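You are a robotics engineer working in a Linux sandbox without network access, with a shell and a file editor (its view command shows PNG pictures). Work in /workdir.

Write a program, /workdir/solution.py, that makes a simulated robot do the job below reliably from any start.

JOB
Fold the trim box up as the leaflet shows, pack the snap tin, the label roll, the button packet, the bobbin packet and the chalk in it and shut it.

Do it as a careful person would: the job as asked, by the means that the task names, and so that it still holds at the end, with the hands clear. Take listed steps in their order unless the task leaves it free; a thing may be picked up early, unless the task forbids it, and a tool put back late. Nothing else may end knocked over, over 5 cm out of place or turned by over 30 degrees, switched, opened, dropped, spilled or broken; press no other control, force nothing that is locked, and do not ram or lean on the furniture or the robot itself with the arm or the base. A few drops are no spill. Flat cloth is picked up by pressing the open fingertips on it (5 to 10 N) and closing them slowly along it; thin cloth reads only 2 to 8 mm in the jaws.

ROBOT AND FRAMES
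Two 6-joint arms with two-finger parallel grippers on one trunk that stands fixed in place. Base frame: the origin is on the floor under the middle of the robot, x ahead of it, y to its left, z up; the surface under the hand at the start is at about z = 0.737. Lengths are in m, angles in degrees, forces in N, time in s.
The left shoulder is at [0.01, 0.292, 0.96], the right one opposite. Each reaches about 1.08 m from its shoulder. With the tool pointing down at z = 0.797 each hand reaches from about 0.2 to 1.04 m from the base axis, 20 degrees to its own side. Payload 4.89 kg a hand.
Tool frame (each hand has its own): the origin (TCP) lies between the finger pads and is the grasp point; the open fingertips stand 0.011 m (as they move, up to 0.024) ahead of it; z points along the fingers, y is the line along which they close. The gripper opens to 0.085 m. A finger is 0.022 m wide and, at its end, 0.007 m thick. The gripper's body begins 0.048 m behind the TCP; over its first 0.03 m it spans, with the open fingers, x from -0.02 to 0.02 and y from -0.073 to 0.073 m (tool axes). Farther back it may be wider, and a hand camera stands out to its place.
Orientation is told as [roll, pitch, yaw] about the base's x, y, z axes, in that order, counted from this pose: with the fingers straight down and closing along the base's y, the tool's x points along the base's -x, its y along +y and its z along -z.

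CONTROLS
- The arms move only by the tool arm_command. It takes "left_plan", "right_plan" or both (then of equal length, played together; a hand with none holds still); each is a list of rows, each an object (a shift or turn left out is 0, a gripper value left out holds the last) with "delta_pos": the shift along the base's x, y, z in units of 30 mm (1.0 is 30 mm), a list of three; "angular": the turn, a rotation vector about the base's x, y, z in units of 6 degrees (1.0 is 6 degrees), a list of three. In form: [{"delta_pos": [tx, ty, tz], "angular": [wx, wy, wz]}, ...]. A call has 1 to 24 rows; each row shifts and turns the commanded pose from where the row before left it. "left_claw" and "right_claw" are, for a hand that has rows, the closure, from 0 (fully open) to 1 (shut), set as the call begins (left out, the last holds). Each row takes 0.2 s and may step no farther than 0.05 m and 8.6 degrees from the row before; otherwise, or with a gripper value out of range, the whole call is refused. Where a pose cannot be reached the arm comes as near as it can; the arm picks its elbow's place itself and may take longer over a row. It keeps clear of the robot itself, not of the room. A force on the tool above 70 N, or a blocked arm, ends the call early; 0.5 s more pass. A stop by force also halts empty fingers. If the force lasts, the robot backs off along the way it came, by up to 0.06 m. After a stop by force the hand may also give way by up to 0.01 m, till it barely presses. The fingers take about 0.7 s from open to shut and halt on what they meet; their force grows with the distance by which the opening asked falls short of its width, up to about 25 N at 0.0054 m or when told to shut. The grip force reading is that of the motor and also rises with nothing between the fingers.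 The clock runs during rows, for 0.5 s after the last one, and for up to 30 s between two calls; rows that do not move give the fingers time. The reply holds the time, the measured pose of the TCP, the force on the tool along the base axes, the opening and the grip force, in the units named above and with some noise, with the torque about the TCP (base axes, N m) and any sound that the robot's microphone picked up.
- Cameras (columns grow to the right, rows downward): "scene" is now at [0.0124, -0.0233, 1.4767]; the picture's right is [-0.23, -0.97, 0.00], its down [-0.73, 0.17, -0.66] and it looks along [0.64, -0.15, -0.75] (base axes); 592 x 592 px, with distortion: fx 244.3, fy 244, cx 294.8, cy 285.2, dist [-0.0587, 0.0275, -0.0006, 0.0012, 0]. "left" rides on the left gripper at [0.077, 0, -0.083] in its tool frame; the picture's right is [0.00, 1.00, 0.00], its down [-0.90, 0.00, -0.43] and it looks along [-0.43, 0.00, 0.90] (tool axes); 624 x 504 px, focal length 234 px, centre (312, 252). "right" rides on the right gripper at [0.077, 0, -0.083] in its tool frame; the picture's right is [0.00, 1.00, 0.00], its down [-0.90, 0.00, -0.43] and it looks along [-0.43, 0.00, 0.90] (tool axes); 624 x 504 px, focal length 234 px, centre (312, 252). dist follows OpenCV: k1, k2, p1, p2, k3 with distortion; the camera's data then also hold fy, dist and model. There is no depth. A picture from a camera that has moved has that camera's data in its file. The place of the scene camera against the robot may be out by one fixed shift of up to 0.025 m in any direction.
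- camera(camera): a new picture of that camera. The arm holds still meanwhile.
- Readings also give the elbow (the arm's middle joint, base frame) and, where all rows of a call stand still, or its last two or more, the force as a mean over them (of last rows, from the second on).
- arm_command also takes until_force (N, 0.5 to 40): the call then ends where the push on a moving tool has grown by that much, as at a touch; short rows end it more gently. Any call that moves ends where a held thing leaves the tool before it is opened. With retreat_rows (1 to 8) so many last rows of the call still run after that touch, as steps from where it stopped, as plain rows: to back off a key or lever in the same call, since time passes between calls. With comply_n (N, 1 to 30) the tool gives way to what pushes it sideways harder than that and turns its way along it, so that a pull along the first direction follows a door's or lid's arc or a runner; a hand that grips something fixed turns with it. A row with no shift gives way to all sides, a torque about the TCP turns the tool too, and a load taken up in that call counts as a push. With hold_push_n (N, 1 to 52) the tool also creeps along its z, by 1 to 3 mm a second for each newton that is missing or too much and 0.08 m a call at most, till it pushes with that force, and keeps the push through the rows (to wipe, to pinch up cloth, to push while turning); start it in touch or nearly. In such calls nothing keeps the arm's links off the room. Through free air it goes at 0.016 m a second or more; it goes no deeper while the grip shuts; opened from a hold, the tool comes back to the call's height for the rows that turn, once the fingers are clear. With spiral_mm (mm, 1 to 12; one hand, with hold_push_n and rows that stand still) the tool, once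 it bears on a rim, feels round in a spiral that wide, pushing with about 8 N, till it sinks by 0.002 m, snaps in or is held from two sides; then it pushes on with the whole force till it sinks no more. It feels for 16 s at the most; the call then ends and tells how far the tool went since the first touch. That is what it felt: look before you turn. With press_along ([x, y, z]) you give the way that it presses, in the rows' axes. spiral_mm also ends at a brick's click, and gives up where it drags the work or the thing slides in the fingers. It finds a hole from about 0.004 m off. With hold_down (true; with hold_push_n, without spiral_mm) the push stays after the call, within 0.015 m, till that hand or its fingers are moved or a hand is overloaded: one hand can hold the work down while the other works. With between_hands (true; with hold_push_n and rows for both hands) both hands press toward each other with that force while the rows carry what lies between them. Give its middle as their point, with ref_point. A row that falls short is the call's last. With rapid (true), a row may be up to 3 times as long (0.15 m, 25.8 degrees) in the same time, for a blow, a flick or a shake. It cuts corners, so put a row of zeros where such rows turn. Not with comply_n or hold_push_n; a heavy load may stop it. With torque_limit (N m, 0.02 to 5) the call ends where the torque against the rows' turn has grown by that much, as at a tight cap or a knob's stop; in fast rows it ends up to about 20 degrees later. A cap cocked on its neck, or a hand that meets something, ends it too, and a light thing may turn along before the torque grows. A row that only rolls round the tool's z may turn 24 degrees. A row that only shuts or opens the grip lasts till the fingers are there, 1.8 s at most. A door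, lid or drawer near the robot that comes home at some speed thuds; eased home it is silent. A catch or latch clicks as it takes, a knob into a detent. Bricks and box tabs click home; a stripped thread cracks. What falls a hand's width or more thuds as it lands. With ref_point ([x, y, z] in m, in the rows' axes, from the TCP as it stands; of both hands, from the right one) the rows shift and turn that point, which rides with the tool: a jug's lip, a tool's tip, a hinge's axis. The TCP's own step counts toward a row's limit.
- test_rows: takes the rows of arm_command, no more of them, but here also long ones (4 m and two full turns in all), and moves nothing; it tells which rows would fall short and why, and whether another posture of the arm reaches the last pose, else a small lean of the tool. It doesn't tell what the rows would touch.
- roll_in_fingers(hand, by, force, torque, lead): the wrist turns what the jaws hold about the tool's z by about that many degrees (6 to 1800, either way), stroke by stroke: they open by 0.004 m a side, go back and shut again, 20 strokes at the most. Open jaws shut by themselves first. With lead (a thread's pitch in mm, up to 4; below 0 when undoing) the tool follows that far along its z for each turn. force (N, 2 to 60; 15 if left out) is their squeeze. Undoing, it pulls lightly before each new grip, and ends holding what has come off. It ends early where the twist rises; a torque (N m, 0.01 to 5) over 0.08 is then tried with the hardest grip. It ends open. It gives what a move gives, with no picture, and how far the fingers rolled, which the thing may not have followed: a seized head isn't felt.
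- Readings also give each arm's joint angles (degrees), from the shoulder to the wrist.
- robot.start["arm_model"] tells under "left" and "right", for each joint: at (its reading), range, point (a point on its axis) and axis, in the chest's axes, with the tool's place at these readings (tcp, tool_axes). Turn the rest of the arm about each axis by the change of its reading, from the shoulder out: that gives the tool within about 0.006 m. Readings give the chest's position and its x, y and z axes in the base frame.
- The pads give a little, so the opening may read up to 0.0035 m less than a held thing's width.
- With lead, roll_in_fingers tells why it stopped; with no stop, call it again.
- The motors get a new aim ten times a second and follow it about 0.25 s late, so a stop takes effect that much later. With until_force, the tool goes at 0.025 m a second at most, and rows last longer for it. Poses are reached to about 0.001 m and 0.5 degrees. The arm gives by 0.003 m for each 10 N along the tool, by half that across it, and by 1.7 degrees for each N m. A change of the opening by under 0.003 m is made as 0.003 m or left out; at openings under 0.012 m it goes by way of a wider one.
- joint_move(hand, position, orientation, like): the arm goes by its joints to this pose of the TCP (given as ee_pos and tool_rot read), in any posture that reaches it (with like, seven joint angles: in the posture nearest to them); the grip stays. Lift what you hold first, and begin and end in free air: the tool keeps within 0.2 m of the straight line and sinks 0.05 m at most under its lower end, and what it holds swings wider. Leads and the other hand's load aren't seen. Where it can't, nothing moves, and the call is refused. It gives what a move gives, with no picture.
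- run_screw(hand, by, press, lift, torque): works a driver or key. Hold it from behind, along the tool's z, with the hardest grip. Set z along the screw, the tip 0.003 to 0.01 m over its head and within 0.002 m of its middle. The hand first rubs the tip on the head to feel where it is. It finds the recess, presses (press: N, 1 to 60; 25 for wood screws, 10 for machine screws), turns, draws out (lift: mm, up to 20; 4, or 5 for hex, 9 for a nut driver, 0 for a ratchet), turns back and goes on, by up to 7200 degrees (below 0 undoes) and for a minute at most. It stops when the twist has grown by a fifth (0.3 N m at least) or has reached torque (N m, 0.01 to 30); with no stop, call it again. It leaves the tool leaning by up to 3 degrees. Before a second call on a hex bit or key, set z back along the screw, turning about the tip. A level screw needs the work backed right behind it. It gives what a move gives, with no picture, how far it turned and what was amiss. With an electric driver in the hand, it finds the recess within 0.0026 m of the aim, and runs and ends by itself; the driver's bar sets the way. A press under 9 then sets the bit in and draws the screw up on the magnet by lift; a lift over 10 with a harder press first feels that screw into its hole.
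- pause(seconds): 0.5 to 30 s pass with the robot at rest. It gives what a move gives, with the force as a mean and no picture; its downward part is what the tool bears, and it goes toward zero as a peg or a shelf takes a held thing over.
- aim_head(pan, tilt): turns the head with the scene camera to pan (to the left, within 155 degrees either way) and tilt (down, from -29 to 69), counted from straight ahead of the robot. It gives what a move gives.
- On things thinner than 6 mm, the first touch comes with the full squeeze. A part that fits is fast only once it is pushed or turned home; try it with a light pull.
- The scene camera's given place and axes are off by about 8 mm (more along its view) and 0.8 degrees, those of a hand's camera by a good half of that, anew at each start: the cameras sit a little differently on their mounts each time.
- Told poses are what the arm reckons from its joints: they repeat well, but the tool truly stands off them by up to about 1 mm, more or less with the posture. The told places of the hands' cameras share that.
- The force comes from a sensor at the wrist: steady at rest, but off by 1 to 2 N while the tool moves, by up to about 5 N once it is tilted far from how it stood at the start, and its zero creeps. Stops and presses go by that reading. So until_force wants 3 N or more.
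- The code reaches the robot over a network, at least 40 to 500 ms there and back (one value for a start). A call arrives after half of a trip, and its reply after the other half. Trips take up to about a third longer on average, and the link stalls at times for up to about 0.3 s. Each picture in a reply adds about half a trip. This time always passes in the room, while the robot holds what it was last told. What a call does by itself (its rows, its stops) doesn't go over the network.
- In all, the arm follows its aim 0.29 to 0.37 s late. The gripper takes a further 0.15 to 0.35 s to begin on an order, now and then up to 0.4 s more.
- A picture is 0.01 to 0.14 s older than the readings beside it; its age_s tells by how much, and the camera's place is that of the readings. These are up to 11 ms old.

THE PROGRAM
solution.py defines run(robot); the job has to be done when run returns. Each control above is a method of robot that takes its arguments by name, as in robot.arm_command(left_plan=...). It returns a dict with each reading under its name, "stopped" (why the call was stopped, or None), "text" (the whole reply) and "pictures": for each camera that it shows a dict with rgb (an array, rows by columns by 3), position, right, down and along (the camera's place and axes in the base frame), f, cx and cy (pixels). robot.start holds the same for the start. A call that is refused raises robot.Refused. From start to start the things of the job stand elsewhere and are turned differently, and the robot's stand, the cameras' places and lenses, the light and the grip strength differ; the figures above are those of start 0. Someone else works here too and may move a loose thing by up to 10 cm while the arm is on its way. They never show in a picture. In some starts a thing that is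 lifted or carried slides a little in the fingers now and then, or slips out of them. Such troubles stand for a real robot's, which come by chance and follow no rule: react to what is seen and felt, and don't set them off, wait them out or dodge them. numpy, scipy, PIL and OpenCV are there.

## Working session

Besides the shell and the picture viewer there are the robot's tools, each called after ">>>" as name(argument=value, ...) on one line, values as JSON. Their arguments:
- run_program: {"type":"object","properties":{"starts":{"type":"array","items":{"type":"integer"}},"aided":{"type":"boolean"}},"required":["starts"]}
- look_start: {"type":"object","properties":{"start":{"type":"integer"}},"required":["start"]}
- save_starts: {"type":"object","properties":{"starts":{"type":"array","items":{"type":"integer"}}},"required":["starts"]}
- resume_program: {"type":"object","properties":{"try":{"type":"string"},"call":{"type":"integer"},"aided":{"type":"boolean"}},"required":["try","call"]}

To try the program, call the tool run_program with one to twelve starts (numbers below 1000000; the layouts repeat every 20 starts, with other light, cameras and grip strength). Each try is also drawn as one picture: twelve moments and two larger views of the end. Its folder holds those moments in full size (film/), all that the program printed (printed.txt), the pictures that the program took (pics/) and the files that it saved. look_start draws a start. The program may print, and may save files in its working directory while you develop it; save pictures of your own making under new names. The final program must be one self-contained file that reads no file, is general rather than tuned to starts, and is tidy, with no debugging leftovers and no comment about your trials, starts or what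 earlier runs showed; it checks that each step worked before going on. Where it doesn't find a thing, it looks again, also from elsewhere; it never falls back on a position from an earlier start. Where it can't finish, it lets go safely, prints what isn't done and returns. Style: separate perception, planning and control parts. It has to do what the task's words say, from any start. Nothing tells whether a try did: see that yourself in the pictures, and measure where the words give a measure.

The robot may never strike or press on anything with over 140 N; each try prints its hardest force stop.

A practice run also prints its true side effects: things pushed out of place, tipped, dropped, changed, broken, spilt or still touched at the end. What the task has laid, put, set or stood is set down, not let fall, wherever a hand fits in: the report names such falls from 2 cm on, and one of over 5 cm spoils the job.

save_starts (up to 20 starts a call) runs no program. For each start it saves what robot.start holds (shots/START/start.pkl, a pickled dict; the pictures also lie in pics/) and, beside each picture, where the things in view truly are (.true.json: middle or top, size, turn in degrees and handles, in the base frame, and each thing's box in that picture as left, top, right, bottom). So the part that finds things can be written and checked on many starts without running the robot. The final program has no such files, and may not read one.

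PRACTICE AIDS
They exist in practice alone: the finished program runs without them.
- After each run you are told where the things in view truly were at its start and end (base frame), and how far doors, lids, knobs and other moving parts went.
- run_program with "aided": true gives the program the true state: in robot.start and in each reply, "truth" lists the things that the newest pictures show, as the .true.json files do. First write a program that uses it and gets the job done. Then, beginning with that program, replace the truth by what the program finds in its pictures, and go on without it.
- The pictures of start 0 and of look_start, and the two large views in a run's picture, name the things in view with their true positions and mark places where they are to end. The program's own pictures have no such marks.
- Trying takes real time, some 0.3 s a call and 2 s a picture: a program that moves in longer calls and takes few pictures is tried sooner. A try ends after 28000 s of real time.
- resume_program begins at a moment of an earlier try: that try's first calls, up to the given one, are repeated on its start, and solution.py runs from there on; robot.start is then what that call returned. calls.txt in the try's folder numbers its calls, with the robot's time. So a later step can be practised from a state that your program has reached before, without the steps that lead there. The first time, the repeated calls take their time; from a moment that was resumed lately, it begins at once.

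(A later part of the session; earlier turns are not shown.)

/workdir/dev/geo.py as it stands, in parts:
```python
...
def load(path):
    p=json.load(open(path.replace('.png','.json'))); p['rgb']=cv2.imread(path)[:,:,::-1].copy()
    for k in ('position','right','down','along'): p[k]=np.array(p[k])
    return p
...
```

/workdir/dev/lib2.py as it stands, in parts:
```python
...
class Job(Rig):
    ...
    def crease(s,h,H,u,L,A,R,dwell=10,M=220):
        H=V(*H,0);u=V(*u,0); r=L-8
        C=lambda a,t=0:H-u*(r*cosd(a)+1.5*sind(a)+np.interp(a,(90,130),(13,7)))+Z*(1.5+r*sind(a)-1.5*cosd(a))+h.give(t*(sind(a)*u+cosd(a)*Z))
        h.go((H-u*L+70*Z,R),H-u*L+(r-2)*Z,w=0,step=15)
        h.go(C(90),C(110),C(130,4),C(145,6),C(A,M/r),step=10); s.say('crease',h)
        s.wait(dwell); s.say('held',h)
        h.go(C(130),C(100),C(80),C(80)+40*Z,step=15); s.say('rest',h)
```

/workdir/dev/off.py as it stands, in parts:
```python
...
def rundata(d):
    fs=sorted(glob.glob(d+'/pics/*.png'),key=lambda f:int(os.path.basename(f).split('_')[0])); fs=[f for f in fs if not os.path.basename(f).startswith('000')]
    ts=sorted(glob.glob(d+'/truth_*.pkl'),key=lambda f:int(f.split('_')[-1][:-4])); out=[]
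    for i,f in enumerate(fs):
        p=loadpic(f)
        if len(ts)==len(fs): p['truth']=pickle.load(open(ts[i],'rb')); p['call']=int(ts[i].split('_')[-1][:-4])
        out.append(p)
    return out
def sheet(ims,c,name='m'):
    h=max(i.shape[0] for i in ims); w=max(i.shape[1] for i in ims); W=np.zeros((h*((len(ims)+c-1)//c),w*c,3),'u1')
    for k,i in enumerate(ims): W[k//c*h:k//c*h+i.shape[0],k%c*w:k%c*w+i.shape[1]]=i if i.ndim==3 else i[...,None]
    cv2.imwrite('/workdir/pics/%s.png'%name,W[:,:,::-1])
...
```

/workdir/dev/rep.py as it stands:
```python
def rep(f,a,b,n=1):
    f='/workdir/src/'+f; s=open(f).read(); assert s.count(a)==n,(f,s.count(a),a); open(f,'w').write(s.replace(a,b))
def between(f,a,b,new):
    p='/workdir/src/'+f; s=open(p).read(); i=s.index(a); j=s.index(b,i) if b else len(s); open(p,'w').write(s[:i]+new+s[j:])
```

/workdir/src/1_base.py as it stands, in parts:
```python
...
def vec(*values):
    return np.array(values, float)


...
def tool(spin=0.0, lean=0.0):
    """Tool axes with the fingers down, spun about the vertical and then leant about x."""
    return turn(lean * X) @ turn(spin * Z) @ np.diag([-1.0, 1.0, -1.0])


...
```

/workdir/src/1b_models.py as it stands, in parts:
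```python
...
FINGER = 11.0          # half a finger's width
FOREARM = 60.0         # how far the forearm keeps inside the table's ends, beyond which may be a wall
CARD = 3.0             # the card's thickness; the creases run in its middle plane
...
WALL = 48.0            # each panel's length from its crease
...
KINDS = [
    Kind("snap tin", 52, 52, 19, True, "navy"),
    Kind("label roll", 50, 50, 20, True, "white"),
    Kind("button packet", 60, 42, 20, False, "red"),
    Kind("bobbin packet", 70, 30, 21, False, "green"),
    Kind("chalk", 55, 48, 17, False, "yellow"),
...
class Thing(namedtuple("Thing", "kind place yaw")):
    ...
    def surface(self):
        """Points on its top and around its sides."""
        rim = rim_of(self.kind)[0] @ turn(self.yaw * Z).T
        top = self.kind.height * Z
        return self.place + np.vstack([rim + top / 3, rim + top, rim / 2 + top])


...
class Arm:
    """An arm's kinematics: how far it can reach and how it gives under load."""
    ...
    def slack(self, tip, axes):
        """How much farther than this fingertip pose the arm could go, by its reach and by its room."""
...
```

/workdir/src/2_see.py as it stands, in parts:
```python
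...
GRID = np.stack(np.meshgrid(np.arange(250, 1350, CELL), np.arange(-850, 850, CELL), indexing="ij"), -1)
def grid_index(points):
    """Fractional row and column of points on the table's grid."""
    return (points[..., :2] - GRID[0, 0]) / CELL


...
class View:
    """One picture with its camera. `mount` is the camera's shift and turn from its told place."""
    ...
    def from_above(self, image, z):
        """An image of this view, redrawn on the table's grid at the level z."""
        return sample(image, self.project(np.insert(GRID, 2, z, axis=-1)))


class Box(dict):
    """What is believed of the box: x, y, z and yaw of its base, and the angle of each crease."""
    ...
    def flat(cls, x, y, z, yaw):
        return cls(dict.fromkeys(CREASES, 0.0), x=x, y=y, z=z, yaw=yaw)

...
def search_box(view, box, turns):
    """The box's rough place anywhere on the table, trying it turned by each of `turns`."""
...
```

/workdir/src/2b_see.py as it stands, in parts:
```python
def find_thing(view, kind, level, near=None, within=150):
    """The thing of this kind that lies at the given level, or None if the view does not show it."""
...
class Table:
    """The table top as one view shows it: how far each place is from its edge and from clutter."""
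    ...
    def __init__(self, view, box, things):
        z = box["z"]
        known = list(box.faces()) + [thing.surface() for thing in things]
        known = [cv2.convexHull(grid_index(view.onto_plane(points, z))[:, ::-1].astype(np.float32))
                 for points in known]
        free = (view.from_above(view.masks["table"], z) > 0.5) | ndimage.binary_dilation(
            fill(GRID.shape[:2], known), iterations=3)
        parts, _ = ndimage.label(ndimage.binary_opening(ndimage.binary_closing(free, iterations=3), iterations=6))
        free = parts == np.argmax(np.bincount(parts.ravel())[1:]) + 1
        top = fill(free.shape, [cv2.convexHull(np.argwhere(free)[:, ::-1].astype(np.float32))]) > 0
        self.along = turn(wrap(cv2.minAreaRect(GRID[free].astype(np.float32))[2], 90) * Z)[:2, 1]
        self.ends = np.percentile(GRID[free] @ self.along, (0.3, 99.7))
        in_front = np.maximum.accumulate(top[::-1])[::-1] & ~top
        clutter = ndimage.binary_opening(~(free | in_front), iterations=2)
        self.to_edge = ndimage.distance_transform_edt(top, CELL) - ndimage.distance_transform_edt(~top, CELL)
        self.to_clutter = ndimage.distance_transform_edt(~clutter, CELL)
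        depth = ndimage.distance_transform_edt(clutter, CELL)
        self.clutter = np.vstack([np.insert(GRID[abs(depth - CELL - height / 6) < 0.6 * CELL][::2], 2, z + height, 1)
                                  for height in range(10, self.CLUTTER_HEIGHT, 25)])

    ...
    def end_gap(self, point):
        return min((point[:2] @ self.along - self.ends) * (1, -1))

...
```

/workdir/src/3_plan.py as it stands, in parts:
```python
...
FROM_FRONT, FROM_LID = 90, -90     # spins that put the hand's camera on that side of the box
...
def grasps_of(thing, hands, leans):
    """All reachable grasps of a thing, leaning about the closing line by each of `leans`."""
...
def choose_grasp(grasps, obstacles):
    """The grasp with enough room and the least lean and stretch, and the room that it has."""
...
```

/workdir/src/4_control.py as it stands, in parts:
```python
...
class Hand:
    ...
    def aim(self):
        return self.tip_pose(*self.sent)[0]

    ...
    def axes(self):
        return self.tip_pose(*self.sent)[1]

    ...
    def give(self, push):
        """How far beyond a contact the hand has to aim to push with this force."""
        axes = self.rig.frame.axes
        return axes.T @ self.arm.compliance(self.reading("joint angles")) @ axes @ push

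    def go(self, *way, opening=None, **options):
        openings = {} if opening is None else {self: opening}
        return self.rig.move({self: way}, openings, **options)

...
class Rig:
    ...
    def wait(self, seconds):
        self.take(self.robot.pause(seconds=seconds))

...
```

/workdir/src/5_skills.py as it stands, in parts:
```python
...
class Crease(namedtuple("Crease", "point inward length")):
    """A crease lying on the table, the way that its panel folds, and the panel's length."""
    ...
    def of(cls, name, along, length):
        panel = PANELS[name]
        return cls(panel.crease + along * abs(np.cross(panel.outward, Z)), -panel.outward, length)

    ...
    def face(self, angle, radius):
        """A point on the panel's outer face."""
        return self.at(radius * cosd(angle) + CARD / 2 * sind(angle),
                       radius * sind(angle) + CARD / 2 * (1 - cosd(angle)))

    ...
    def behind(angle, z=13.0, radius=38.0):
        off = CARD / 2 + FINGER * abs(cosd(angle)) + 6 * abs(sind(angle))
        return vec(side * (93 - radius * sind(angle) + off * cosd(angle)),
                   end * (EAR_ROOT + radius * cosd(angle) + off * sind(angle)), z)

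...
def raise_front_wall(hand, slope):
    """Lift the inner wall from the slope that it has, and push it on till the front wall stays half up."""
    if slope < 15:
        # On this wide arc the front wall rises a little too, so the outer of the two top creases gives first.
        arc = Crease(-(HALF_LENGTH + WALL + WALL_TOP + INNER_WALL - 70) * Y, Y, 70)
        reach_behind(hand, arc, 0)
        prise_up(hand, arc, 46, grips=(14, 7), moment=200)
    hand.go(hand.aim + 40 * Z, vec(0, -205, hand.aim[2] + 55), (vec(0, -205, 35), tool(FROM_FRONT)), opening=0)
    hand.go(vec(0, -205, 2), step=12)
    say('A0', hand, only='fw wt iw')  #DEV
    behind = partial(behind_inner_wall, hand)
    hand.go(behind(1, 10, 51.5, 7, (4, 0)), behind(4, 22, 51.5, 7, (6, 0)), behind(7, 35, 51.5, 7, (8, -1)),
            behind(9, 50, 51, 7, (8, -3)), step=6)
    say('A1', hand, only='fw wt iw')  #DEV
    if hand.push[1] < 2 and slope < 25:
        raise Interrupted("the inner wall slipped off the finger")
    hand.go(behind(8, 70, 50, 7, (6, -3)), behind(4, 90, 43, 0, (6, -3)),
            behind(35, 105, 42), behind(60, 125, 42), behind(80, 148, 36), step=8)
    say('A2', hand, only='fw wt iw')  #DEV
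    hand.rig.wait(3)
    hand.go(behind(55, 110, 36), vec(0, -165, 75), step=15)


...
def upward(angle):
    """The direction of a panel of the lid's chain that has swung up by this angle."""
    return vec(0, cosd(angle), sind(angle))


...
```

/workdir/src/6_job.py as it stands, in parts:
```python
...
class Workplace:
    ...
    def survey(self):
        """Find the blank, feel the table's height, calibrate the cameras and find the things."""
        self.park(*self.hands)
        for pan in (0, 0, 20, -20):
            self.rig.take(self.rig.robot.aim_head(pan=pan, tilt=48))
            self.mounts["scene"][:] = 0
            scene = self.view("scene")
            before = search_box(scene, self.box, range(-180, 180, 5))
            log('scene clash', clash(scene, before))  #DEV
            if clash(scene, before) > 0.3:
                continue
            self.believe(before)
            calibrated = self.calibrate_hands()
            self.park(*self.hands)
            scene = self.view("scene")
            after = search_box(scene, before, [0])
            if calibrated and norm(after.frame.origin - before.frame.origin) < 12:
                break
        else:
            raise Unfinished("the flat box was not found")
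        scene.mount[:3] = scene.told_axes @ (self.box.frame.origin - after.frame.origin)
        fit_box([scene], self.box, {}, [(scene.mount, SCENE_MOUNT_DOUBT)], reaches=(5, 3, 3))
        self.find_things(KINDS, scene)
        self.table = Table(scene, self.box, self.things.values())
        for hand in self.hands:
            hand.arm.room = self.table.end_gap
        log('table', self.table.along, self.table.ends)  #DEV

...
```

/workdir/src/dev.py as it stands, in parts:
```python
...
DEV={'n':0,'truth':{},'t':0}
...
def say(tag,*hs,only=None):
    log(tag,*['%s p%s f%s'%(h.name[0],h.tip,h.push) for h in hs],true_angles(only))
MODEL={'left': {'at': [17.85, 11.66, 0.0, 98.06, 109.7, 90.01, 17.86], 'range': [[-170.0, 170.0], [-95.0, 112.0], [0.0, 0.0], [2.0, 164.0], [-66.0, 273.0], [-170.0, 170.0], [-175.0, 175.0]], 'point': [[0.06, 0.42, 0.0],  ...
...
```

```bash
cd /workdir && cat src/dev.py dev/build.sh dev/sum.py dev/roll.py dev/resume.py dev/off.py
```

```text
# ---------------------------------------------------------------- development aids
import time, pickle
np.set_printoptions(precision=1,suppress=True,linewidth=200)
LOG=open('log.txt','w')
DEV={'n':0,'truth':{},'t':0}
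def log(*a): print(DEV['n'],*a,file=LOG,flush=True)
class Spy:
    def __init__(s,r):
        s.r=r; s.start=dict(r.start); s.Refused=r.Refused; s.note(r.start)
        s.start.setdefault('arm_model',MODEL)
    def note(s,o):
        if 'truth' in o: DEV['truth']={t['name']:t for t in o['truth']}
        DEV['t']=o.get('time_s',DEV['t'])
    def __getattr__(s,k):
        def f(**kw):
            DEV['n']+=1; o=getattr(s.r,k)(**kw); s.note(o)
            if k=='camera' and 'truth' in o: pickle.dump(DEV['truth'],open('truth_%03d.pkl'%DEV['n'],'wb'))
            if o.get('heard'): log('   heard',o['heard'])
            return o
        return f
def _fk(a,q):
    R=np.eye(3); t=np.zeros(3); P=[];A=[]
    for an,p,ax in zip(q-a.angles,a.points,a.axes):
        P.append(R@p+t);A.append(R@ax); R=R@turn(an*ax); t=P[-1]-R@p
    return np.array(P)
def _links(a,tcp,R):
    z=R[:,2]; c=tcp-z*a.hand-a.points[0]
    pan=np.arctan2(c[1],c[0])-np.arcsin(a.offset/norm(c[:2])); u=vec(np.cos(pan),np.sin(pan),0); n=np.cross(Z,u)
    l=np.cross(z,n); l/=norm(l); P5=c+a.points[0]; P4=P5-a.wrist*l; P3=P4-n*np.sign(a.offset)*127
    d=P3-a.points[0]; d=d-n*(d@n); D=min(norm(d),816); e=d/norm(d); x=(D*D+425**2-392**2)/(2*D)
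    return P5,P4,P3,a.points[0]+e*x+np.cross(e,n)*np.sqrt(425**2-x*x)
def dev_spheres(h,p,R):
    t=finger_reach(h.opening); y=h.opening/2
    L=[(x,sg*(y+4),t-d,6) for sg in(-1,1) for x in(-6,6) for d in (5,15)]+[(0,sg*a,d,r) for sg in(-1,1) for a,d,r in((y+10,t-30,13),(y+16,t-48,18),(y*.6+32,-45,19),(y*.3+46,-64,19))]
    L+=[(0,0,-d,39) for d in (80,100,120,140,170,200)]+[(0,0,-240,45),(0,0,-265,42),(78,0,-95,21),(55,0,-115,12),(-40,0,-100,21),(-40,0,-115,21)]
    L=np.array(L,float); C=np.c_[p+L[:,:3]@R.T,L[:,3]]; P5,P4,P3,P2=_links(h.arm,p,R)
    for a,b,r,n in ((P3,P4,44,4),(P2,P3,45,8),(P4,P5,42,3)): C=np.r_[C,np.c_[np.linspace(a,b,n),np.full(n,r)]]
    return C
def check_rows(rig,poses):
    N=max(map(len,poses.values())); g=[]; sl=999
    for i in range(N):
        S=[dev_spheres(h,*(poses[h][i] if h in poses else h.measured())) for h in rig.hands]
        g.append((norm(S[0][:,None,:3]-S[1][None,:,:3])-S[0][:,3:]-S[1][:,3]).min())
        for h in poses: p,R=poses[h][i]; sl=min(sl,h.arm.slack(p+R[:,2]*finger_reach(OPEN/2),R))
    if min(g)<12: log('   NEAR row',np.argmin(g),'of',N,'%.0f'%min(g))
    if sl<8: log('   REACH %.0f'%sl)
def check_reply(rig,ways):
    for h in ways:
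        if norm(h.push)<5 and norm(h.tip-h.aim)>7 and not rig.reply['stopped']: log('   DESYNC',h.name,h.tip-h.aim,rig.reply['text'][:200].split('time_s')[0])
    if rig.reply['stopped']: log('   STOP',rig.reply['stopped'][:110],*[h.push for h in ways])
def log_sync(h):
    if norm(h.tip-h.aim)>1.8: log('   sync',h.name,h.tip-h.aim,h.push)
def true_angles(only=None):
    o=''
    for n,t in DEV['truth'].items():
        k=''.join(w[0] for w in n.split()[2:])
        if 'moves' in t and abs(t['now'])>=0.5 and (only is None or k in only.split()): o+=' %s=%.0f'%(k,t['now'])
    return o
def true_pose(T=None):
    T=DEV['truth'] if T is None else T
    if 'trim box' not in T: return None
    b=T['trim box']; c=np.array(b['centre']); yaw=b['yaw']
    piv={'left side':(-91.5,0),'right side':(91.5,0),'front wall':(0,-86.5),'back wall':(0,86.5)}
    flat=lambda n:abs(T.get('trim box '+n,{'now':9})['now'])<2
    if flat('front wall'): piv['wall top']=(0,-134.5)
    if flat('back wall'):
        piv['lid']=(0,134.5)
        if flat('lid'): piv.update({'lid flap':(0,297.6),'left lid wing':(-87,216.4),'right lid wing':(87,216.4)})
    A=[(0,0)];B=[c[:2]*1000]
    for n,p in piv.items():
        if 'trim box '+n in T: A.append(p);B.append(np.array(T['trim box '+n]['pivot'][:2])*1000)
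    A=np.array(A,float);B=np.array(B)
    if len(A)>2:
        a=(A-A.mean(0))@[1,1j];q=(B-B.mean(0))@[1,1j]
        yaw=float(np.clip(yaw+np.degrees(np.angle((q*a.conj()).sum()*np.exp(-1j*np.radians(yaw)))),yaw-.5,yaw+.5))
    c2=(B-A@turn(yaw*Z)[:2,:2].T).mean(0)
    return vec(*c2,(b['foot_top_z'][0]+b['foot_top_z'][1]+c[2])*1000/3-1.5,yaw)
def say(tag,*hs,only=None):
    log(tag,*['%s p%s f%s'%(h.name[0],h.tip,h.push) for h in hs],true_angles(only))
MODEL={'left': {'at': [17.85, 11.66, 0.0, 98.06, 109.7, 90.01, 17.86], 'range': [[-170.0, 170.0], [-95.0, 112.0], [0.0, 0.0], [2.0, 164.0], [-66.0, 273.0], [-170.0, 170.0], [-175.0, 175.0]], 'point': [[0.06, 0.42, 0.0], [0.0177, 0.2886, 0.0], [0.0177, 0.2886, 0.0], [0.1396, 0.387, 0.4162], [0.4908, 0.2739, 0.284], [0.4519, 0.153, 0.284], [0.5471, 0.1224, 0.184]], 'axis': [[0.0, 0.0, -1.0], [0.3066, 0.9518, 0.0], [0.0, 0.0, 0.0], [0.3066, 0.9518, 0.0], [-0.3066, -0.9518, 0.0], [0.9518, -0.3066, -0.0003], [0.0003, -0.0002, 1.0]], 'slides': [False, False, False, False, False, False, False], 'tcp': [0.547, 0.1224, 0.0419], 'tool_axes': [[-1.0, 0.0, 0.0003], [0.0, 1.0, 0.0002], [-0.0003, 0.0002, -1.0]]}, 'right': {'at': [-4.79, -4.46, 0.0, 106.72, 102.26, 89.99, -4.79], 'range': [[-170.0, 170.0], [-95.0, 112.0], [0.0, 0.0], [2.0, 164.0], [-66.0, 273.0], [-170.0, 170.0], [-175.0, 175.0]], 'point': [[0.06, -0.42, 0.0], [0.0715, -0.2825, 0.0], [0.0715, -0.2825, 0.0], [0.0276, -0.4103, 0.4237], [0.4094, -0.4423, 0.3405], [0.42, -0.3157, 0.3405], [0.5196, -0.3241, 0.2405]], 'axis': [[0.0, 0.0, 1.0], [0.0836, 0.9965, 0.0], [0.0, 0.0, 0.0], [0.0836, 0.9965, 0.0], [-0.0836, -0.9965, 0.0], [-0.9965, 0.0836, -0.0001], [0.0001, 0.0001, -1.0]], 'slides': [False, False, False, False, False, False, False], 'tcp': [0.5196, -0.3241, 0.0984],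 'tool_axes': [[-1.0, 0.0001, -0.0001], [0.0001, 1.0, 0.0001], [0.0001, 0.0001, -1.0]]}}
TN={'front':'front wall','top':'wall top','inner':'inner wall','back':'back wall','lid':'lid','flap':'lid flap'}
def true_angle(box,name,T=None):
    T=DEV['truth'] if T is None else T
    if name in TN: n=TN[name]
    else:
        a,b=name.split(' ',1); n=('left' if (a=='near')==(box.frame.side>0) else 'right')+' '+b.replace('wing','lid wing')
    return T.get('trim box '+n,{}).get('now')
def log_box(box):
    p=true_pose(); o=''
    for n in CREASES:
        t=true_angle(box,n); last=DEV.setdefault('ang',{}).get(n,(0,0))
        if abs(box[n]-last[0])>2.5 or (t is not None and abs(t-last[1])>1.5):
            o+=' %s=%.0f/%s'%(''.join(w[0] for w in n.split()) if ' ' in n else n,box[n],'?' if t is None else '%.0f'%t); DEV['ang'][n]=(box[n],last[1] if t is None else t)
    log('  box %.0f %.0f %.1f'%(box['x'],box['y'],box['yaw']),'' if p is None else 'err%s'%wrap(vec(box['x'],box['y'],box['z'],box['yaw'])-p),o)
def log_things(found,tracking):
    o=[]
    for k,g in found.items():
        T=DEV['truth'].get(k.name)
        o.append('%s:%s'%(k.name[:6],'NONE' if g is None else g.place[:2].round() if T is None else '%.0f,%.0f,%.0f%s'%(*(g.place-1000*np.array(T['centre']))[:2],0 if k.round else wrap(g.yaw-T['yaw'],180),' TILT%d'%T['tilt'] if T['tilt']>2 else '')))
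    log('  things',*o)
def dev_save(job,steps):
    p=job.place; job.rig.wait(.5)
    pickle.dump(dict(n=DEV['n'],left=len(steps),box=dict(p.box),mounts=p.mounts,things=[(k.name,t.place,t.yaw) for k,t in p.things.items()],table={k:v.astype('f2') if k[:3]=='to_' else v.astype('f4') for k,v in p.table.__dict__.items()},clicks=job.rig.clicks),open('state_%d.pkl'%(10-len(steps)),'wb'))
STATE=None; UPTO=99
def dev_hook(job): pass
def dev_steps(job,steps):
    steps=steps[:UPTO]
    if STATE is None: return steps
    import base64,zlib
    S=pickle.loads(zlib.decompress(base64.b64decode(STATE))); p=job.place; DEV['n']=S['n']
    p.mounts=S['mounts']; p.believe(Box(S['box'])); K={k.name:k for k in KINDS}; p.things={K[n]:Thing(K[n],a,b) for n,a,b in S['things']}
    p.table=Table.__new__(Table); p.table.__dict__.update({k:v.astype(float) for k,v in S['table'].items()}); job.rig.clicks=S['clicks']
    if 'ends' in S['table']:
        for h in job.rig.hands: h.arm.room=p.table.end_gap
    if S['left']<=6: p.locked=["front", "top", "inner", *pair("side"), *pair("front ear")]; p.believe(p.box)
    dev_hook(job)
    return steps[10-S['left']:]
def dev_end(job):
    if not DEV['truth']: return
    job.place.park(*job.rig.hands); job.rig.wait(10); job.place.view('scene'); p=true_pose(); f=Frame(p[:3],p[3]) if p is not None else job.place.box.frame
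    log('END t=%.0f cpu=%.0f'%(DEV['t'],time.process_time()),true_angles())
#!/bin/bash
cd /workdir
P=$(ls src/[0-9]*.py)
if [ "$1" = final ]; then cat $P | grep -v '#DEV' > solution.py
else cat $P src/dev.py ${1:-src/devrun.py} > solution.py; fi
python3 -m py_compile solution.py && wc -l solution.py
import sys,glob,re,os
n=sys.argv[1] if len(sys.argv)>1 else sorted(glob.glob('/workdir/runs/*'))[-1].split('/')[-1][:3]
for d in sorted(glob.glob('/workdir/runs/%03d_*'%int(n)),key=lambda d:int(d.split('start')[-1])):
    print('##',os.path.basename(d)); step=''; shown=''; last=''; cnt=0
    if not os.path.exists(d+'/log.txt'): print(open(d+'/printed.txt').read()); continue
    for l in open(d+'/log.txt'):
        l=l.rstrip()
        if '=====' in l:
            s=l.split('===== ')[1].split(' t=')[0]
            if s==step: print('  AGAIN',l)
            step=s; continue
        if re.search('MISHAP|NEAR|REACH|DESYNC|POPPED|GAVE|END|NONE|TILT|!!',l) or ('STOP' in l and 'as was asked' not in l):
            key=l.split()[1]
            if key==last and key in('DESYNC','NEAR','REACH'): continue
            last=key; cnt+=1
            if cnt>8 and key not in('GAVE','END'): continue
            print('  ',('[%s] '%step[-12:] if step!=shown else '')+l[:170]); shown=step
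import sys,glob,re
for d in sorted(glob.glob('/workdir/runs/%03d_*'%int(sys.argv[1]))):
    L=open(d+'/log.txt').read().split('\n'); g=lambda t:[l for l in L if re.match(r'\d+ %s '%t,l)]
    num=lambda l,k:[float(v) for v in re.search(k+r'\[([^\]]*)\]',l).group(1).split()]
    ang=lambda l:l.split(']')[-1].strip()
    dn=[l for l in g('down') if l.count('p[')==1]; i=g('in')
    if not i: print(d[-3:],'no push-in'); continue
    print(d.split('start')[1],'A4',re.findall(r'fw=\d+',g('A4')[0]),'B',ang(g('B')[0]),'down',[round(num(l,'f')[2]) for l in dn],'z',num(dn[-1],'p')[2],'in n',len(i),'max',max(-num(l,'f')[1] for l in i),'y',num(i[-1],'p')[1],'click',sum('click' in l for l in L),[l.split('table')[1] for l in g('table')][:1] if len(sys.argv)>2 else '')
import sys,glob,pickle,zlib,base64
d=glob.glob('/workdir/runs/%03d_start%s'%(int(sys.argv[1]),sys.argv[2]))[0]; b=open(d+'/state_%s.pkl'%sys.argv[3],'rb').read()
open('/tmp/resume.py','w').write('STATE=%r\nUPTO=%s\n'%(base64.b64encode(zlib.compress(b)),sys.argv[4] if len(sys.argv)>4 else 99)+(open(sys.argv[5]).read() if len(sys.argv)>5 else ''))
print(d,'call',pickle.loads(b)['n'])
import os; os.system('/workdir/dev/build.sh /tmp/resume.py')
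import os,glob,json,pickle,sys
_c=os.getcwd(); os.chdir('/tmp')
for f in sorted(glob.glob('/workdir/src/[0-9]*.py'))+['/workdir/src/dev.py']: exec(compile(open(f).read(),f,'exec'))
os.chdir(_c)
def log(*a): print(*a)
def loadpic(path):
    p=json.load(open(path.replace('.png','.json'))); p['rgb']=cv2.imread(path)[:,:,::-1].copy(); p['cam']=path.split('_')[-1][:-4]; p['path']=path
    return p
def rundata(d):
    fs=sorted(glob.glob(d+'/pics/*.png'),key=lambda f:int(os.path.basename(f).split('_')[0])); fs=[f for f in fs if not os.path.basename(f).startswith('000')]
    ts=sorted(glob.glob(d+'/truth_*.pkl'),key=lambda f:int(f.split('_')[-1][:-4])); out=[]
    for i,f in enumerate(fs):
        p=loadpic(f)
        if len(ts)==len(fs): p['truth']=pickle.load(open(ts[i],'rb')); p['call']=int(ts[i].split('_')[-1][:-4])
        out.append(p)
    return out
def sheet(ims,c,name='m'):
    h=max(i.shape[0] for i in ims); w=max(i.shape[1] for i in ims); W=np.zeros((h*((len(ims)+c-1)//c),w*c,3),'u1')
    for k,i in enumerate(ims): W[k//c*h:k//c*h+i.shape[0],k%c*w:k%c*w+i.shape[1]]=i if i.ndim==3 else i[...,None]
    cv2.imwrite('/workdir/pics/%s.png'%name,W[:,:,::-1])
def state(d,n): return pickle.load(open(d+'/state_%d.pkl'%n,'rb'))
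```

```bash
cd /workdir && python3 dev/roll.py 54 t; python3 dev/sum.py 54; sed -n '/===== roll/,$p' runs/054_start124/log.txt | cut -c1-170 | head -60
```

```text
122 A4 ['fw=82'] B iw=11 wt=82 fw=87 rfe=95 lfe=94 down [-8, -8, -14, -7] z 31.9 in n 10 max 20.4 y -67.5 click 1 [' [0.1 1. ] [-653.5  575.1]']
124 A4 ['fw=71'] B iw=9 wt=94 fw=76 rfe=92 lfe=89 down [-6, -13, -22, -34, -5, -7, -11, -7] z 30.9 in n 9 max 26.3 y -69.8 click 1 [' [-0.1  1. ] [-718.9  510.1]']
125 A4 ['fw=83'] B iw=10 wt=84 fw=86 rfe=93 lfe=92 down [-8, -9, -14, -8] z 32.0 in n 11 max 24.2 y -68.4 click 1 [' [-0.  1.] [-615.1  614.5]']
127 A4 ['fw=82'] B iw=10 wt=84 fw=86 lfe=96 rfe=94 down [-9, -11, -16, -9] z 31.2 in n 9 max 27.3 y -67.2 click 1 [' [-0.1  1. ] [-678.5  553.5]']
133 A4 ['fw=83'] B iw=10 wt=80 fw=90 lfe=97 rfe=97 down [-12, -17, -13, -6] z 30.6 in n 9 max 25.3 y -67.3 click 1 [' [-0.1  1. ] [-782.7  448.6]']
135 A4 ['fw=81'] B iw=11 wt=84 fw=86 lfe=94 rfe=94 down [-8, -9, -14, -8] z 32.3 in n 8 max 28.5 y -66.3 click 1 [' [0.1 1. ] [-655.   571.7]']
## 054_start122
   [d the things] 30    REACH 7
   [ and lock it] 185 END t=314 cpu=6
## 054_start124
   [d the things] 30    REACH -17
   [ and lock it] 155 MISHAP the inner wall does not bend down
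   161    REACH -17
  AGAIN 168 ===== roll the front wall over and lock it t=303
   211 END t=380 cpu=7
## 054_start125
   [ and lock it] 226 END t=463 cpu=6
## 054_start127
   [ and lock it] 197 END t=352 cpu=6
## 054_start133
   [d the things] 30    REACH -81
   [ and lock it] 234 END t=391 cpu=6
## 054_start135
   [d the things] 42    REACH 5
   [ and lock it] 195 END t=323 cpu=6
122 ===== roll the front wall over and lock it t=215
124 hold l p[-0.6 45.   7.3] f[ -0.2  -0.3 -42.7] 
126   fit 123 0.00
126   box 705 26 0.7 err[-0.1 -0.4  0.   0.2]  ffe=81/78
129   edge 0.1 floor 0.0 [-0.6 16.7 -0.8]
130   lift 0 rad 13 on -1 
131   lift 1 rad 14 on 0  wt=1 iw=1
132   lift 3 rad 12 on 1  wt=2 iw=2 fw=1
133   lift 7 rad 12 on 1  wt=4 iw=4 fw=1
134   lift 12 rad 12 on 1  wt=7 iw=7 fw=2
135   lift 18 rad 11 on 2  iw=10 wt=11 fw=3
136   lift 25 rad 11 on 3  iw=13 wt=13 fw=5
137   lift 31 rad 10 on 3  iw=14 wt=17 fw=6
138   lift 38 rad 8 on 2  iw=15 wt=27 fw=6
139   lift 46 rad 5 on 2  iw=15 wt=36 fw=6
142 A0 r p[   0.6 -204.     2.4] f[ 0.4 -0.   0.7]  iw=-1 wt=12
143 A1 r p[   0.9 -177.    40.3] f[-0.1  5.6 -1. ]  iw=12 wt=36 fw=6
144 A2 r p[  0.4 -75.3  68.9] f[ 1.2  2.7 -1.3]  iw=9 wt=81 fw=62
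147 A3 r p[   0.5 -164.2   37.2] f[ 0.7 -0.1 -0.2]  iw=2 wt=45 fw=32
149 A4 r p[   2.  -104.6   49.1] f[  3.    7.7 -21.4]  wt=93 iw=-1 fw=71 rfe=102 lfe=98
151 B r p[  0.5 -59.9  51.3] f[ 0.2  0.7 -2.9]  iw=9 wt=94 fw=76 rfe=92 lfe=89
152 down r p[  0.6 -57.9  49.5] f[ 1.3  2.1 -6.1]  iw=9 wt=95 fw=78
153 down r p[  0.8 -57.4  49.1] f[  4.5   5.8 -13. ]  iw=9 wt=95 fw=79
154 down r p[  1.  -56.5  47.8] f[  7.4   7.  -22.5]  iw=15 wt=92 fw=80
155 down r p[  1.1 -54.7  45.2] f[ 10.2   4.6 -34.3]  iw=27 wt=87 fw=82
155 MISHAP the inner wall does not bend down
161   fit 278 0.00
161   box 705 32 0.5 err[-0.5 -0.   0.   0. ]  front=47/46 top=23/55 inner=54/13 ns=91/90 nfe=82/87 fs=88/87 ffe=81/84
161    REACH -17
164   things snap t:-1,4,0 label :0,0,0 button:4,1,-2 bobbin:4,2,1 chalk:-2,-0,7
164    REACH -18
168   fit 304 0.01
168   box 705 32 0.6 err[-0.3  0.1  0.   0.1] 
168 ===== roll the front wall over and lock it t=303
170 hold l p[ 0.1 45.2  7.4] f[  0.7   0.2 -43.6] 
172   fit 131 0.00
172   box 705 33 0.6 err[-0.3  1.4  0.   0.1] 
173 A3 r p[   0.6 -164.8   35.6] f[ 0.1 -0.1  0. ]  wt=55 iw=13 fw=46
175 A4 r p[   0.6 -100.    36.8] f[ 0.8  5.6 -1.4]  wt=54 fw=90 iw=13 lfe=90 rfe=93
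177 B r p[  0.9 -61.   50.6] f[-1.4 -0.3 -3.9]  iw=20 wt=84 fw=80 rfe=89 lfe=89
178 down r p[  0.8 -58.3  47.2] f[ 1.   1.1 -4.9]  iw=20 wt=89 fw=83
179 down r p[  1.3 -56.6  45.1] f[ 1.1  1.6 -7.2]  iw=24 wt=90 fw=84
180 down r p[  1.8 -54.5  41. ] f[  0.1   0.7 -10.8]  iw=36 wt=86 fw=85
181 down r p[  1.4 -53.7  30.9] f[-0.1 -2.  -6.6]  iw=42 wt=98 fw=88
183 in 12 r p[  0.9 -54.1   9.2] f[ 1.9 -6.1  0.8] l p[-0.2 43.8  7.5] f[ -0.7   8.  -43.3]  iw=62 wt=97 fw=89
184 in 12 r p[  1.  -54.4   9.2] f[ 2.9 -9.7 -0.2] l p[-0.3 43.9  7.5] f[ -0.8   8.1 -43.4]  iw=62 wt=97 fw=89
185 in 18 r p[  1.1 -54.7   9.3] f[  0.7 -16.5   0.9] l p[-0.3 43.8  7.5] f[ -1.1  11.4 -43.4]  iw=63 wt=96 fw=89
186 in 24 r p[  1.  -55.6   9.1] f[ -0.1 -21.5   0.4] l p[-0.3 43.8  7.5] f[ -1.8  16.5 -43.3]  iw=67 wt=93 fw=89
187 in 28 r p[  1.  -59.1   9.5] f[  0.5 -19.6  -0.7] l p[-0.3 43.9  7.6] f[  0.4  18.7 -43.7]  iw=82 fw=89 wt=84
188 in 28 r p[  1.3 -62.7   9.9] f[  0.7 -19.1   0.4] l p[-0.3 43.9  7.6] f[  0.7  18.4 -43.9]  iw=94 fw=89 wt=76
189 in 28 r p[  1.  -66.1   9.8] f[  0.8 -19.2   0.6] l p[-0.3 43.9  7.6] f[  0.6  18.7 -43.7]  iw=104 fw=89 wt=70
190 in 28 r p[  1.1 -69.7   9.7] f[  0.8 -19.1   0.5] l p[-0.3 43.9  7.6] f[  0.6  18.7 -43.7]  iw=108 fw=90 wt=72
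191 in 28 r p[  1.1 -69.8   9.7] f[ -0.8 -26.3   1. ] l p[-0.3 43.9  7.6] f[  0.6  19.  -43.9]  iw=107 fw=90 wt=73
196   fit 126 0.00
196   box 705 33 0.6 err[-0.8  1.1  0.   0.2]  front=89/90 top=90/79 inner=90/100 nfe=90/? fs=90/90 ffe=90/90
198    heard click, click
199 press r p[  0.7 -78.6  51. ] f[ -1.5  -2.2 -13.5]  wt=84 iw=95 fw=89
200 press r p[  0.4 -78.3  50.2] f[  0.1  -1.  -26.3]  wt=91 iw=88 fw=89
206   fit 325 0.00
206   box 704 33 0.6 err[-0.3 -0.   0.   0.1]  top=90/91 inner=90/88
```

```bash
cd /workdir && grep -h "A3" runs/05[1-4]*/log.txt | cut -c1-120 | head -30; cat > /tmp/t.py <<'E'
exec(open('/workdir/dev/off.py').read())
ims=[]
for s in (124,133,122,135):
    d='/workdir/runs/054_start%d'%s; S=pickle.load(open(sorted(glob.glob(d+'/state_*.pkl'))[0],'rb')); P=[p for p in rundata(d) if p['cam']=='scene']
    v=View(P[1],S['mounts']['scene']); im=v.from_above(v.rgb,S['box']['z']).astype('u1'); im=cv2.resize(im,None,fx=2,fy=2)
    al=S['table']['along']; en=S['table']['ends']; print(s,np.degrees(np.arctan2(-al[0],al[1])),en)
    n=vec(al[1],-al[0])
    for e in en:
        a,b=[tuple((2*grid_index(al*e+n*t))[::-1].astype(int).tolist()) for t in (200,1400)]; cv2.line(im,a,b,(255,0,0),1)
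    ims.append(im[::-1,::-1])
sheet(ims,2)
E
python3 /tmp/t.py
```

```text
181 A3 r p[   0.4 -164.7   35.8] f[-0.2  0.1  0.1] 
171 A3 r p[   1.6 -164.9   36.6] f[ 0.4 -0.8 -0.5] 
146 A3 r p[   1.7 -164.5   34.5] f[-0.2 -0.5 -0.6] 
158 A3 r p[   1.7 -165.2   35.8] f[-0.3  0.4 -0.2] 
170 A3 r p[   0.6 -165.    36.4] f[ 0.1 -0.1 -0.6] 
180 A3 r p[   0.1 -164.8   36.3] f[ 0.   0.4 -0.2] 
158 A3 r p[   1.  -164.4   36. ] f[ 0.3  0.1 -0.1] 
198 A3 r p[   1.1 -164.4   34.3] f[ 0.1  0.2 -0.5] 
225 A3 r p[   0.3 -165.    35.5] f[0.1 0.6 0.2] 
252 A3 r p[   0.1 -164.7   35.5] f[0.1 0.6 0.3] 
279 A3 r p[   0.6 -164.8   36. ] f[0.  0.  0.2] 
167 A3 r p[   0.9 -165.2   36.9] f[-0.3  0.3 -0.6] 
158 A3 r p[   1.9 -165.4   35.3] f[ 0.9  1.1 -0.2] 
146 A3 r p[   1.3 -164.2   35.5] f[ 0.4  0.3 -0.8] 
158 A3 r p[   0.7 -164.9   35.2] f[ 0.1  0.2 -0.2]  iw=2 wt=41 fw=36
142 A3 r p[   1.2 -165.    35.5] f[0.5 0.1 0.3]  wt=56 iw=48 fw=52
214 A3 r p[  -0.3 -165.    35.4] f[-0.   0.4  0.5]  wt=51 iw=44 fw=52
255 A3 r p[   1.5 -165.3   35.2] f[-0.1  0.2  0.6]  wt=56 iw=38 fw=52
326 A3 r p[   0.6 -164.4   36. ] f[-0.   0.6  0.5]  wt=55 iw=38 fw=53
358 A3 r p[   1.2 -164.    34.5] f[0.5 0.5 0.2]  wt=55 fw=69 iw=37
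146 A3 r p[   0.2 -165.2   36.4] f[0.2 0.3 0.4]  iw=2 wt=40 fw=37
147 A3 r p[   0.5 -164.2   37.2] f[ 0.7 -0.1 -0.2]  iw=2 wt=45 fw=32
173 A3 r p[   0.6 -164.8   35.6] f[ 0.1 -0.1  0. ]  wt=55 iw=13 fw=46
186 A3 r p[   1.3 -165.3   36.4] f[-0.4  0.7 -0.3]  iw=2 wt=44 fw=35
159 A3 l p[   1.2 -165.    35.1] f[ 0.4  0.5 -1. ]  iw=2 wt=44 fw=34
196 A3 l p[   2.1 -164.4   35.8] f[-0.2 -0.5  0.2]  iw=2 wt=38 fw=39
158 A3 l p[   1.3 -164.8   36.6] f[0.2 0.1 0. ]  iw=2 wt=42 fw=35
124 3.721313 [-718.9  510.1]
133 3.4682295 [-782.7  448.6]
122 -6.146629 [-653.5  575.1]
135 -5.663704 [-655.   571.7]
```

View /workdir/pics/m.png

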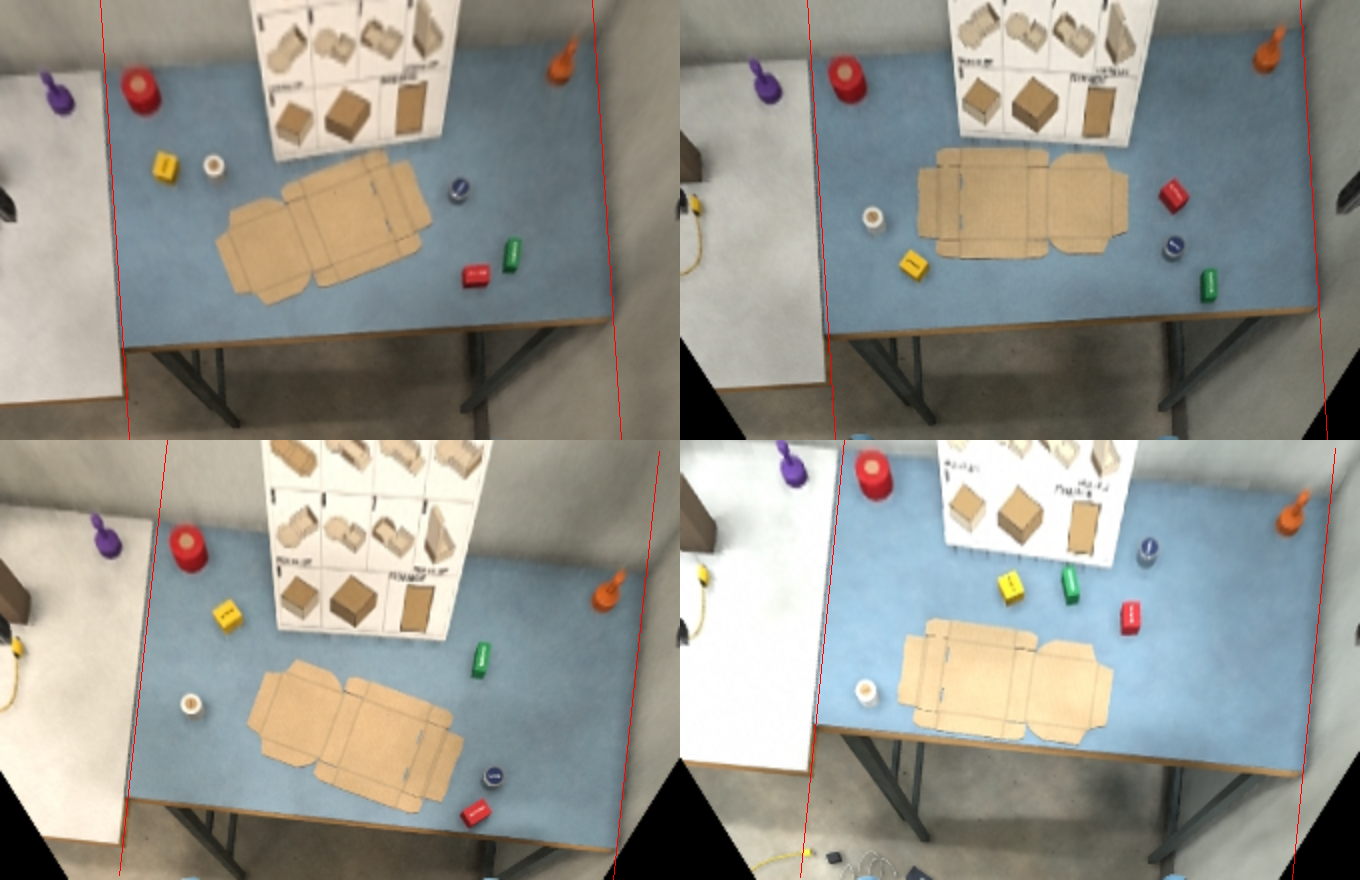

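```bash
cd /workdir && cat > /tmp/e.py <<'E'
exec(open('/workdir/dev/rep.py').read())
rep('2b_see.py','''        self.ends = np.percentile(GRID[free] @ self.along, (0.3, 99.7))
''','''        self.right_end = np.percentile(GRID[free] @ self.along, 0.3)
''')
rep('2b_see.py','''        return min((point[:2] @ self.along - self.ends) * (1, -1))''','''        return point[:2] @ self.along - self.right_end''')
rep('1b_models.py','''how far the forearm keeps inside the table's ends, beyond which may be a wall''','''how far the forearm keeps inside the table's right end, where the wall is''')
rep('6_job.py','self.table.ends','self.table.right_end')
rep('dev.py',"if 'ends' in S['table']","if 'right_end' in S['table']")
rep('5_skills.py','''    behind = partial(behind_inner_wall, hand)
    hand.go((vec(0, -165, hand.aim[2]), tool(FROM_FRONT)), vec(0, -165, 36), opening=0)
    say('A3', hand, only='fw wt iw')  #DEV
    hand.go(vec(0, -130, 36), behind(upright, 90, 0, 12, (6, 0)), step=8)
    hand.rig.wait(6)
    say('A4', hand, only='fw wt iw lfe rfe')  #DEV
    hand.go(vec(0, -135, 36), vec(0, -135, 75), step=15)
''','''    crease, behind = Crease.of("front", 0, WALL), partial(behind_inner_wall, hand)
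    hand.go((vec(0, -165, hand.aim[2]), tool(FROM_FRONT, 15)), vec(0, -165, 16), opening=0)
    say('A3', hand, only='fw wt iw')  #DEV
    hand.go(vec(0, -142, 16), *[crease.face(angle, 40) - FINGER * upward(15) + hand.give(6 * Y)
                                for angle in (45, 65, upright)], step=8)
    hand.rig.wait(6)
    say('A4', hand, only='fw wt iw lfe rfe')  #DEV
    hand.go(vec(0, -135, 36), (vec(0, -140, 75), tool(FROM_FRONT)), step=15)
''')
E
python3 /tmp/e.py; ls shots/0 shots/0/pics; cat > /tmp/t.py <<'E'
exec(open('/workdir/dev/off.py').read())
class H: pass
hands=[]
for n in('left','right'):
    h=H(); h.name=n; h.arm=Arm(MODEL[n],[0,0,.96]); hands.append(h)
for L in range(20):
    ds=[d for d in sorted(glob.glob('/workdir/runs/0[45]*')) if int(d.split('start')[1])%20==L and int(d.split('/')[-1][:3]) in (41,43,44,45,47,51,54)]
    d=ds[-1]; P=[p for p in map(loadpic,sorted(glob.glob(d+'/pics/*scene.png'))[1:2])]
    T={t['name']:t for t in (lambda j:j if isinstance(j,list) else j['things'])(json.load(open('/workdir/shots/%d/pics/000_scene.true.json'%L)))}
    v=View(P[0],np.zeros(6)); box=search_box(v,Box.flat(700,0,740,0),range(-180,180,5)); th={k:find_thing(v,k,740) for k in KINDS}
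    tb=Table(v,box,[t for t in th.values() if t]); o=''
    for h in hands: h.arm.room=tb.end_gap
    for k,t in th.items():
        if t is None: o+=' NONE'; continue
        ob=np.vstack([tb.clutter,*[u.surface() for u in th.values() if u and u is not t]])
        g,r=choose_grasp(grasps_of(t,hands,(0,12,-12,24,-24,36,-36)),ob)
        o+=' | %s e%d %s'%(k.name[:3],tb.end_gap(t.place),'--' if g is None else '%s l%d r%d'%(g.hand.name[0],np.degrees(np.arccos(min(1,-g.axes[2,2])))+.5,r))
    print(L,'%.0f'%tb.right_end,'park %.0f'%hands[1].arm.slack(vec(390,-390,1140),tool()),o)
E
python3 /tmp/t.py
```

```text
shots/0:
pics
start.pkl

shots/0/pics:
000_left.json
000_left.png
000_left.true.json
000_right.json
000_right.png
000_right.true.json
000_scene.json
000_scene.png
000_scene.true.json
0 -784 park 237  | sna e532 r l0 r72 | lab e1025 l l0 r99 | but e372 r l0 r83 | bob e242 r l0 r68 | cha e1048 l l0 r44
1 -648 park 105  | sna e367 r l0 r63 | lab e1105 l l0 r20 | but e402 r l0 r28 | bob e360 r l24 r33 | cha e1010 l l0 r26
2 -662 park 146  | sna e329 r l0 r43 | lab e1085 l l0 r80 | but e361 r l0 r45 | bob e388 r l0 r37 | cha e1021 l l0 r60
3 -616 park 69  | sna e392 r l0 r34 | lab e1101 l l12 r71 | but e338 r l0 r39 | bob e410 r l0 r40 | cha e1133 l l0 r40
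4 -742 park 179  | sna e370 r l0 r91 | lab e965 l l0 r41 | but e343 r l0 r60 | bob e250 r l0 r25 | cha e1084 l l0 r42
5 -615 park 70  | sna e356 r l0 r58 | lab e990 l l0 r99 | but e403 r l0 r77 | bob e306 r l12 r18 | cha e1066 l l0 r78
6 -642 park 105  | sna e256 r l0 r64 | lab e818 l l0 r99 | but e418 r l0 r45 | bob e355 r l0 r99 | cha e1058 l l0 r99
7 -673 park 102  | sna e426 r l12 r39 | lab e1059 l l0 r96 | but e382 r l0 r47 | bob e264 r l0 r99 | cha e1077 l l0 r99
8 -766 park 211  | sna e387 r l0 r35 | lab e1090 l l0 r99 | but e386 r l0 r57 | bob e242 r l0 r99 | cha e916 l l0 r23
9 -720 park 173  | sna e372 r l0 r55 | lab e1151 l l0 r43 | but e268 r l0 r49 | bob e340 r l0 r41 | cha e1022 l l0 r46
10 -719 park 144  | sna e353 r l0 r28 | lab e1135 l l0 r69 | but e332 r l0 r40 | bob e416 r l0 r99 | cha e1042 l l0 r80
11 -621 park 61  | sna e269 r l0 r23 | lab e937 l l0 r21 | but e357 r l0 r44 | bob e319 r l0 r89 | cha e1002 l l0 r99
12 -777 park 213  | sna e335 r l0 r79 | lab e776 l l0 r99 | but e263 r l0 r56 | bob e442 r l12 r17 | cha e923 l l0 r92
13 -745 park 189  | sna e347 r l0 r46 | lab e1071 l l0 r66 | but e340 r l0 r56 | bob e267 r l0 r58 | cha e978 l l0 r99
14 -670 park 125  | sna e320 r l0 r49 | lab e1083 l l0 r90 | but e361 r l0 r37 | bob e276 r l0 r60 | cha e1019 l l0 r99
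15 -663 park 144  | sna e442 r l24 r22 | lab e1098 l l0 r68 | but e469 r l0 r78 | bob e624 r l12 r33 | cha e770 r l24 r45
16 -627 park 57  | sna e371 r l0 r31 | lab e898 l l0 r99 | but e257 r l0 r40 | bob e427 r l12 r43 | cha e1070 l l0 r85
17 -654 park 137  | sna e375 r l0 r99 | lab e1117 l l0 r47 | but e317 r l0 r55 | bob e767 l l0 r14 | cha e1035 l l0 r68
18 -717 park 181  | sna e420 r l0 r69 | lab e1166 l l0 r53 | but e282 r l12 r99 | bob e265 r l0 r80 | cha e1055 l l24 r56
19 -704 park 181  | sna e381 r l0 r93 | lab e1041 l l0 r99 | but e378 r l0 r49 | bob e367 r l24 r14 | cha e1006 l l12 r59
```

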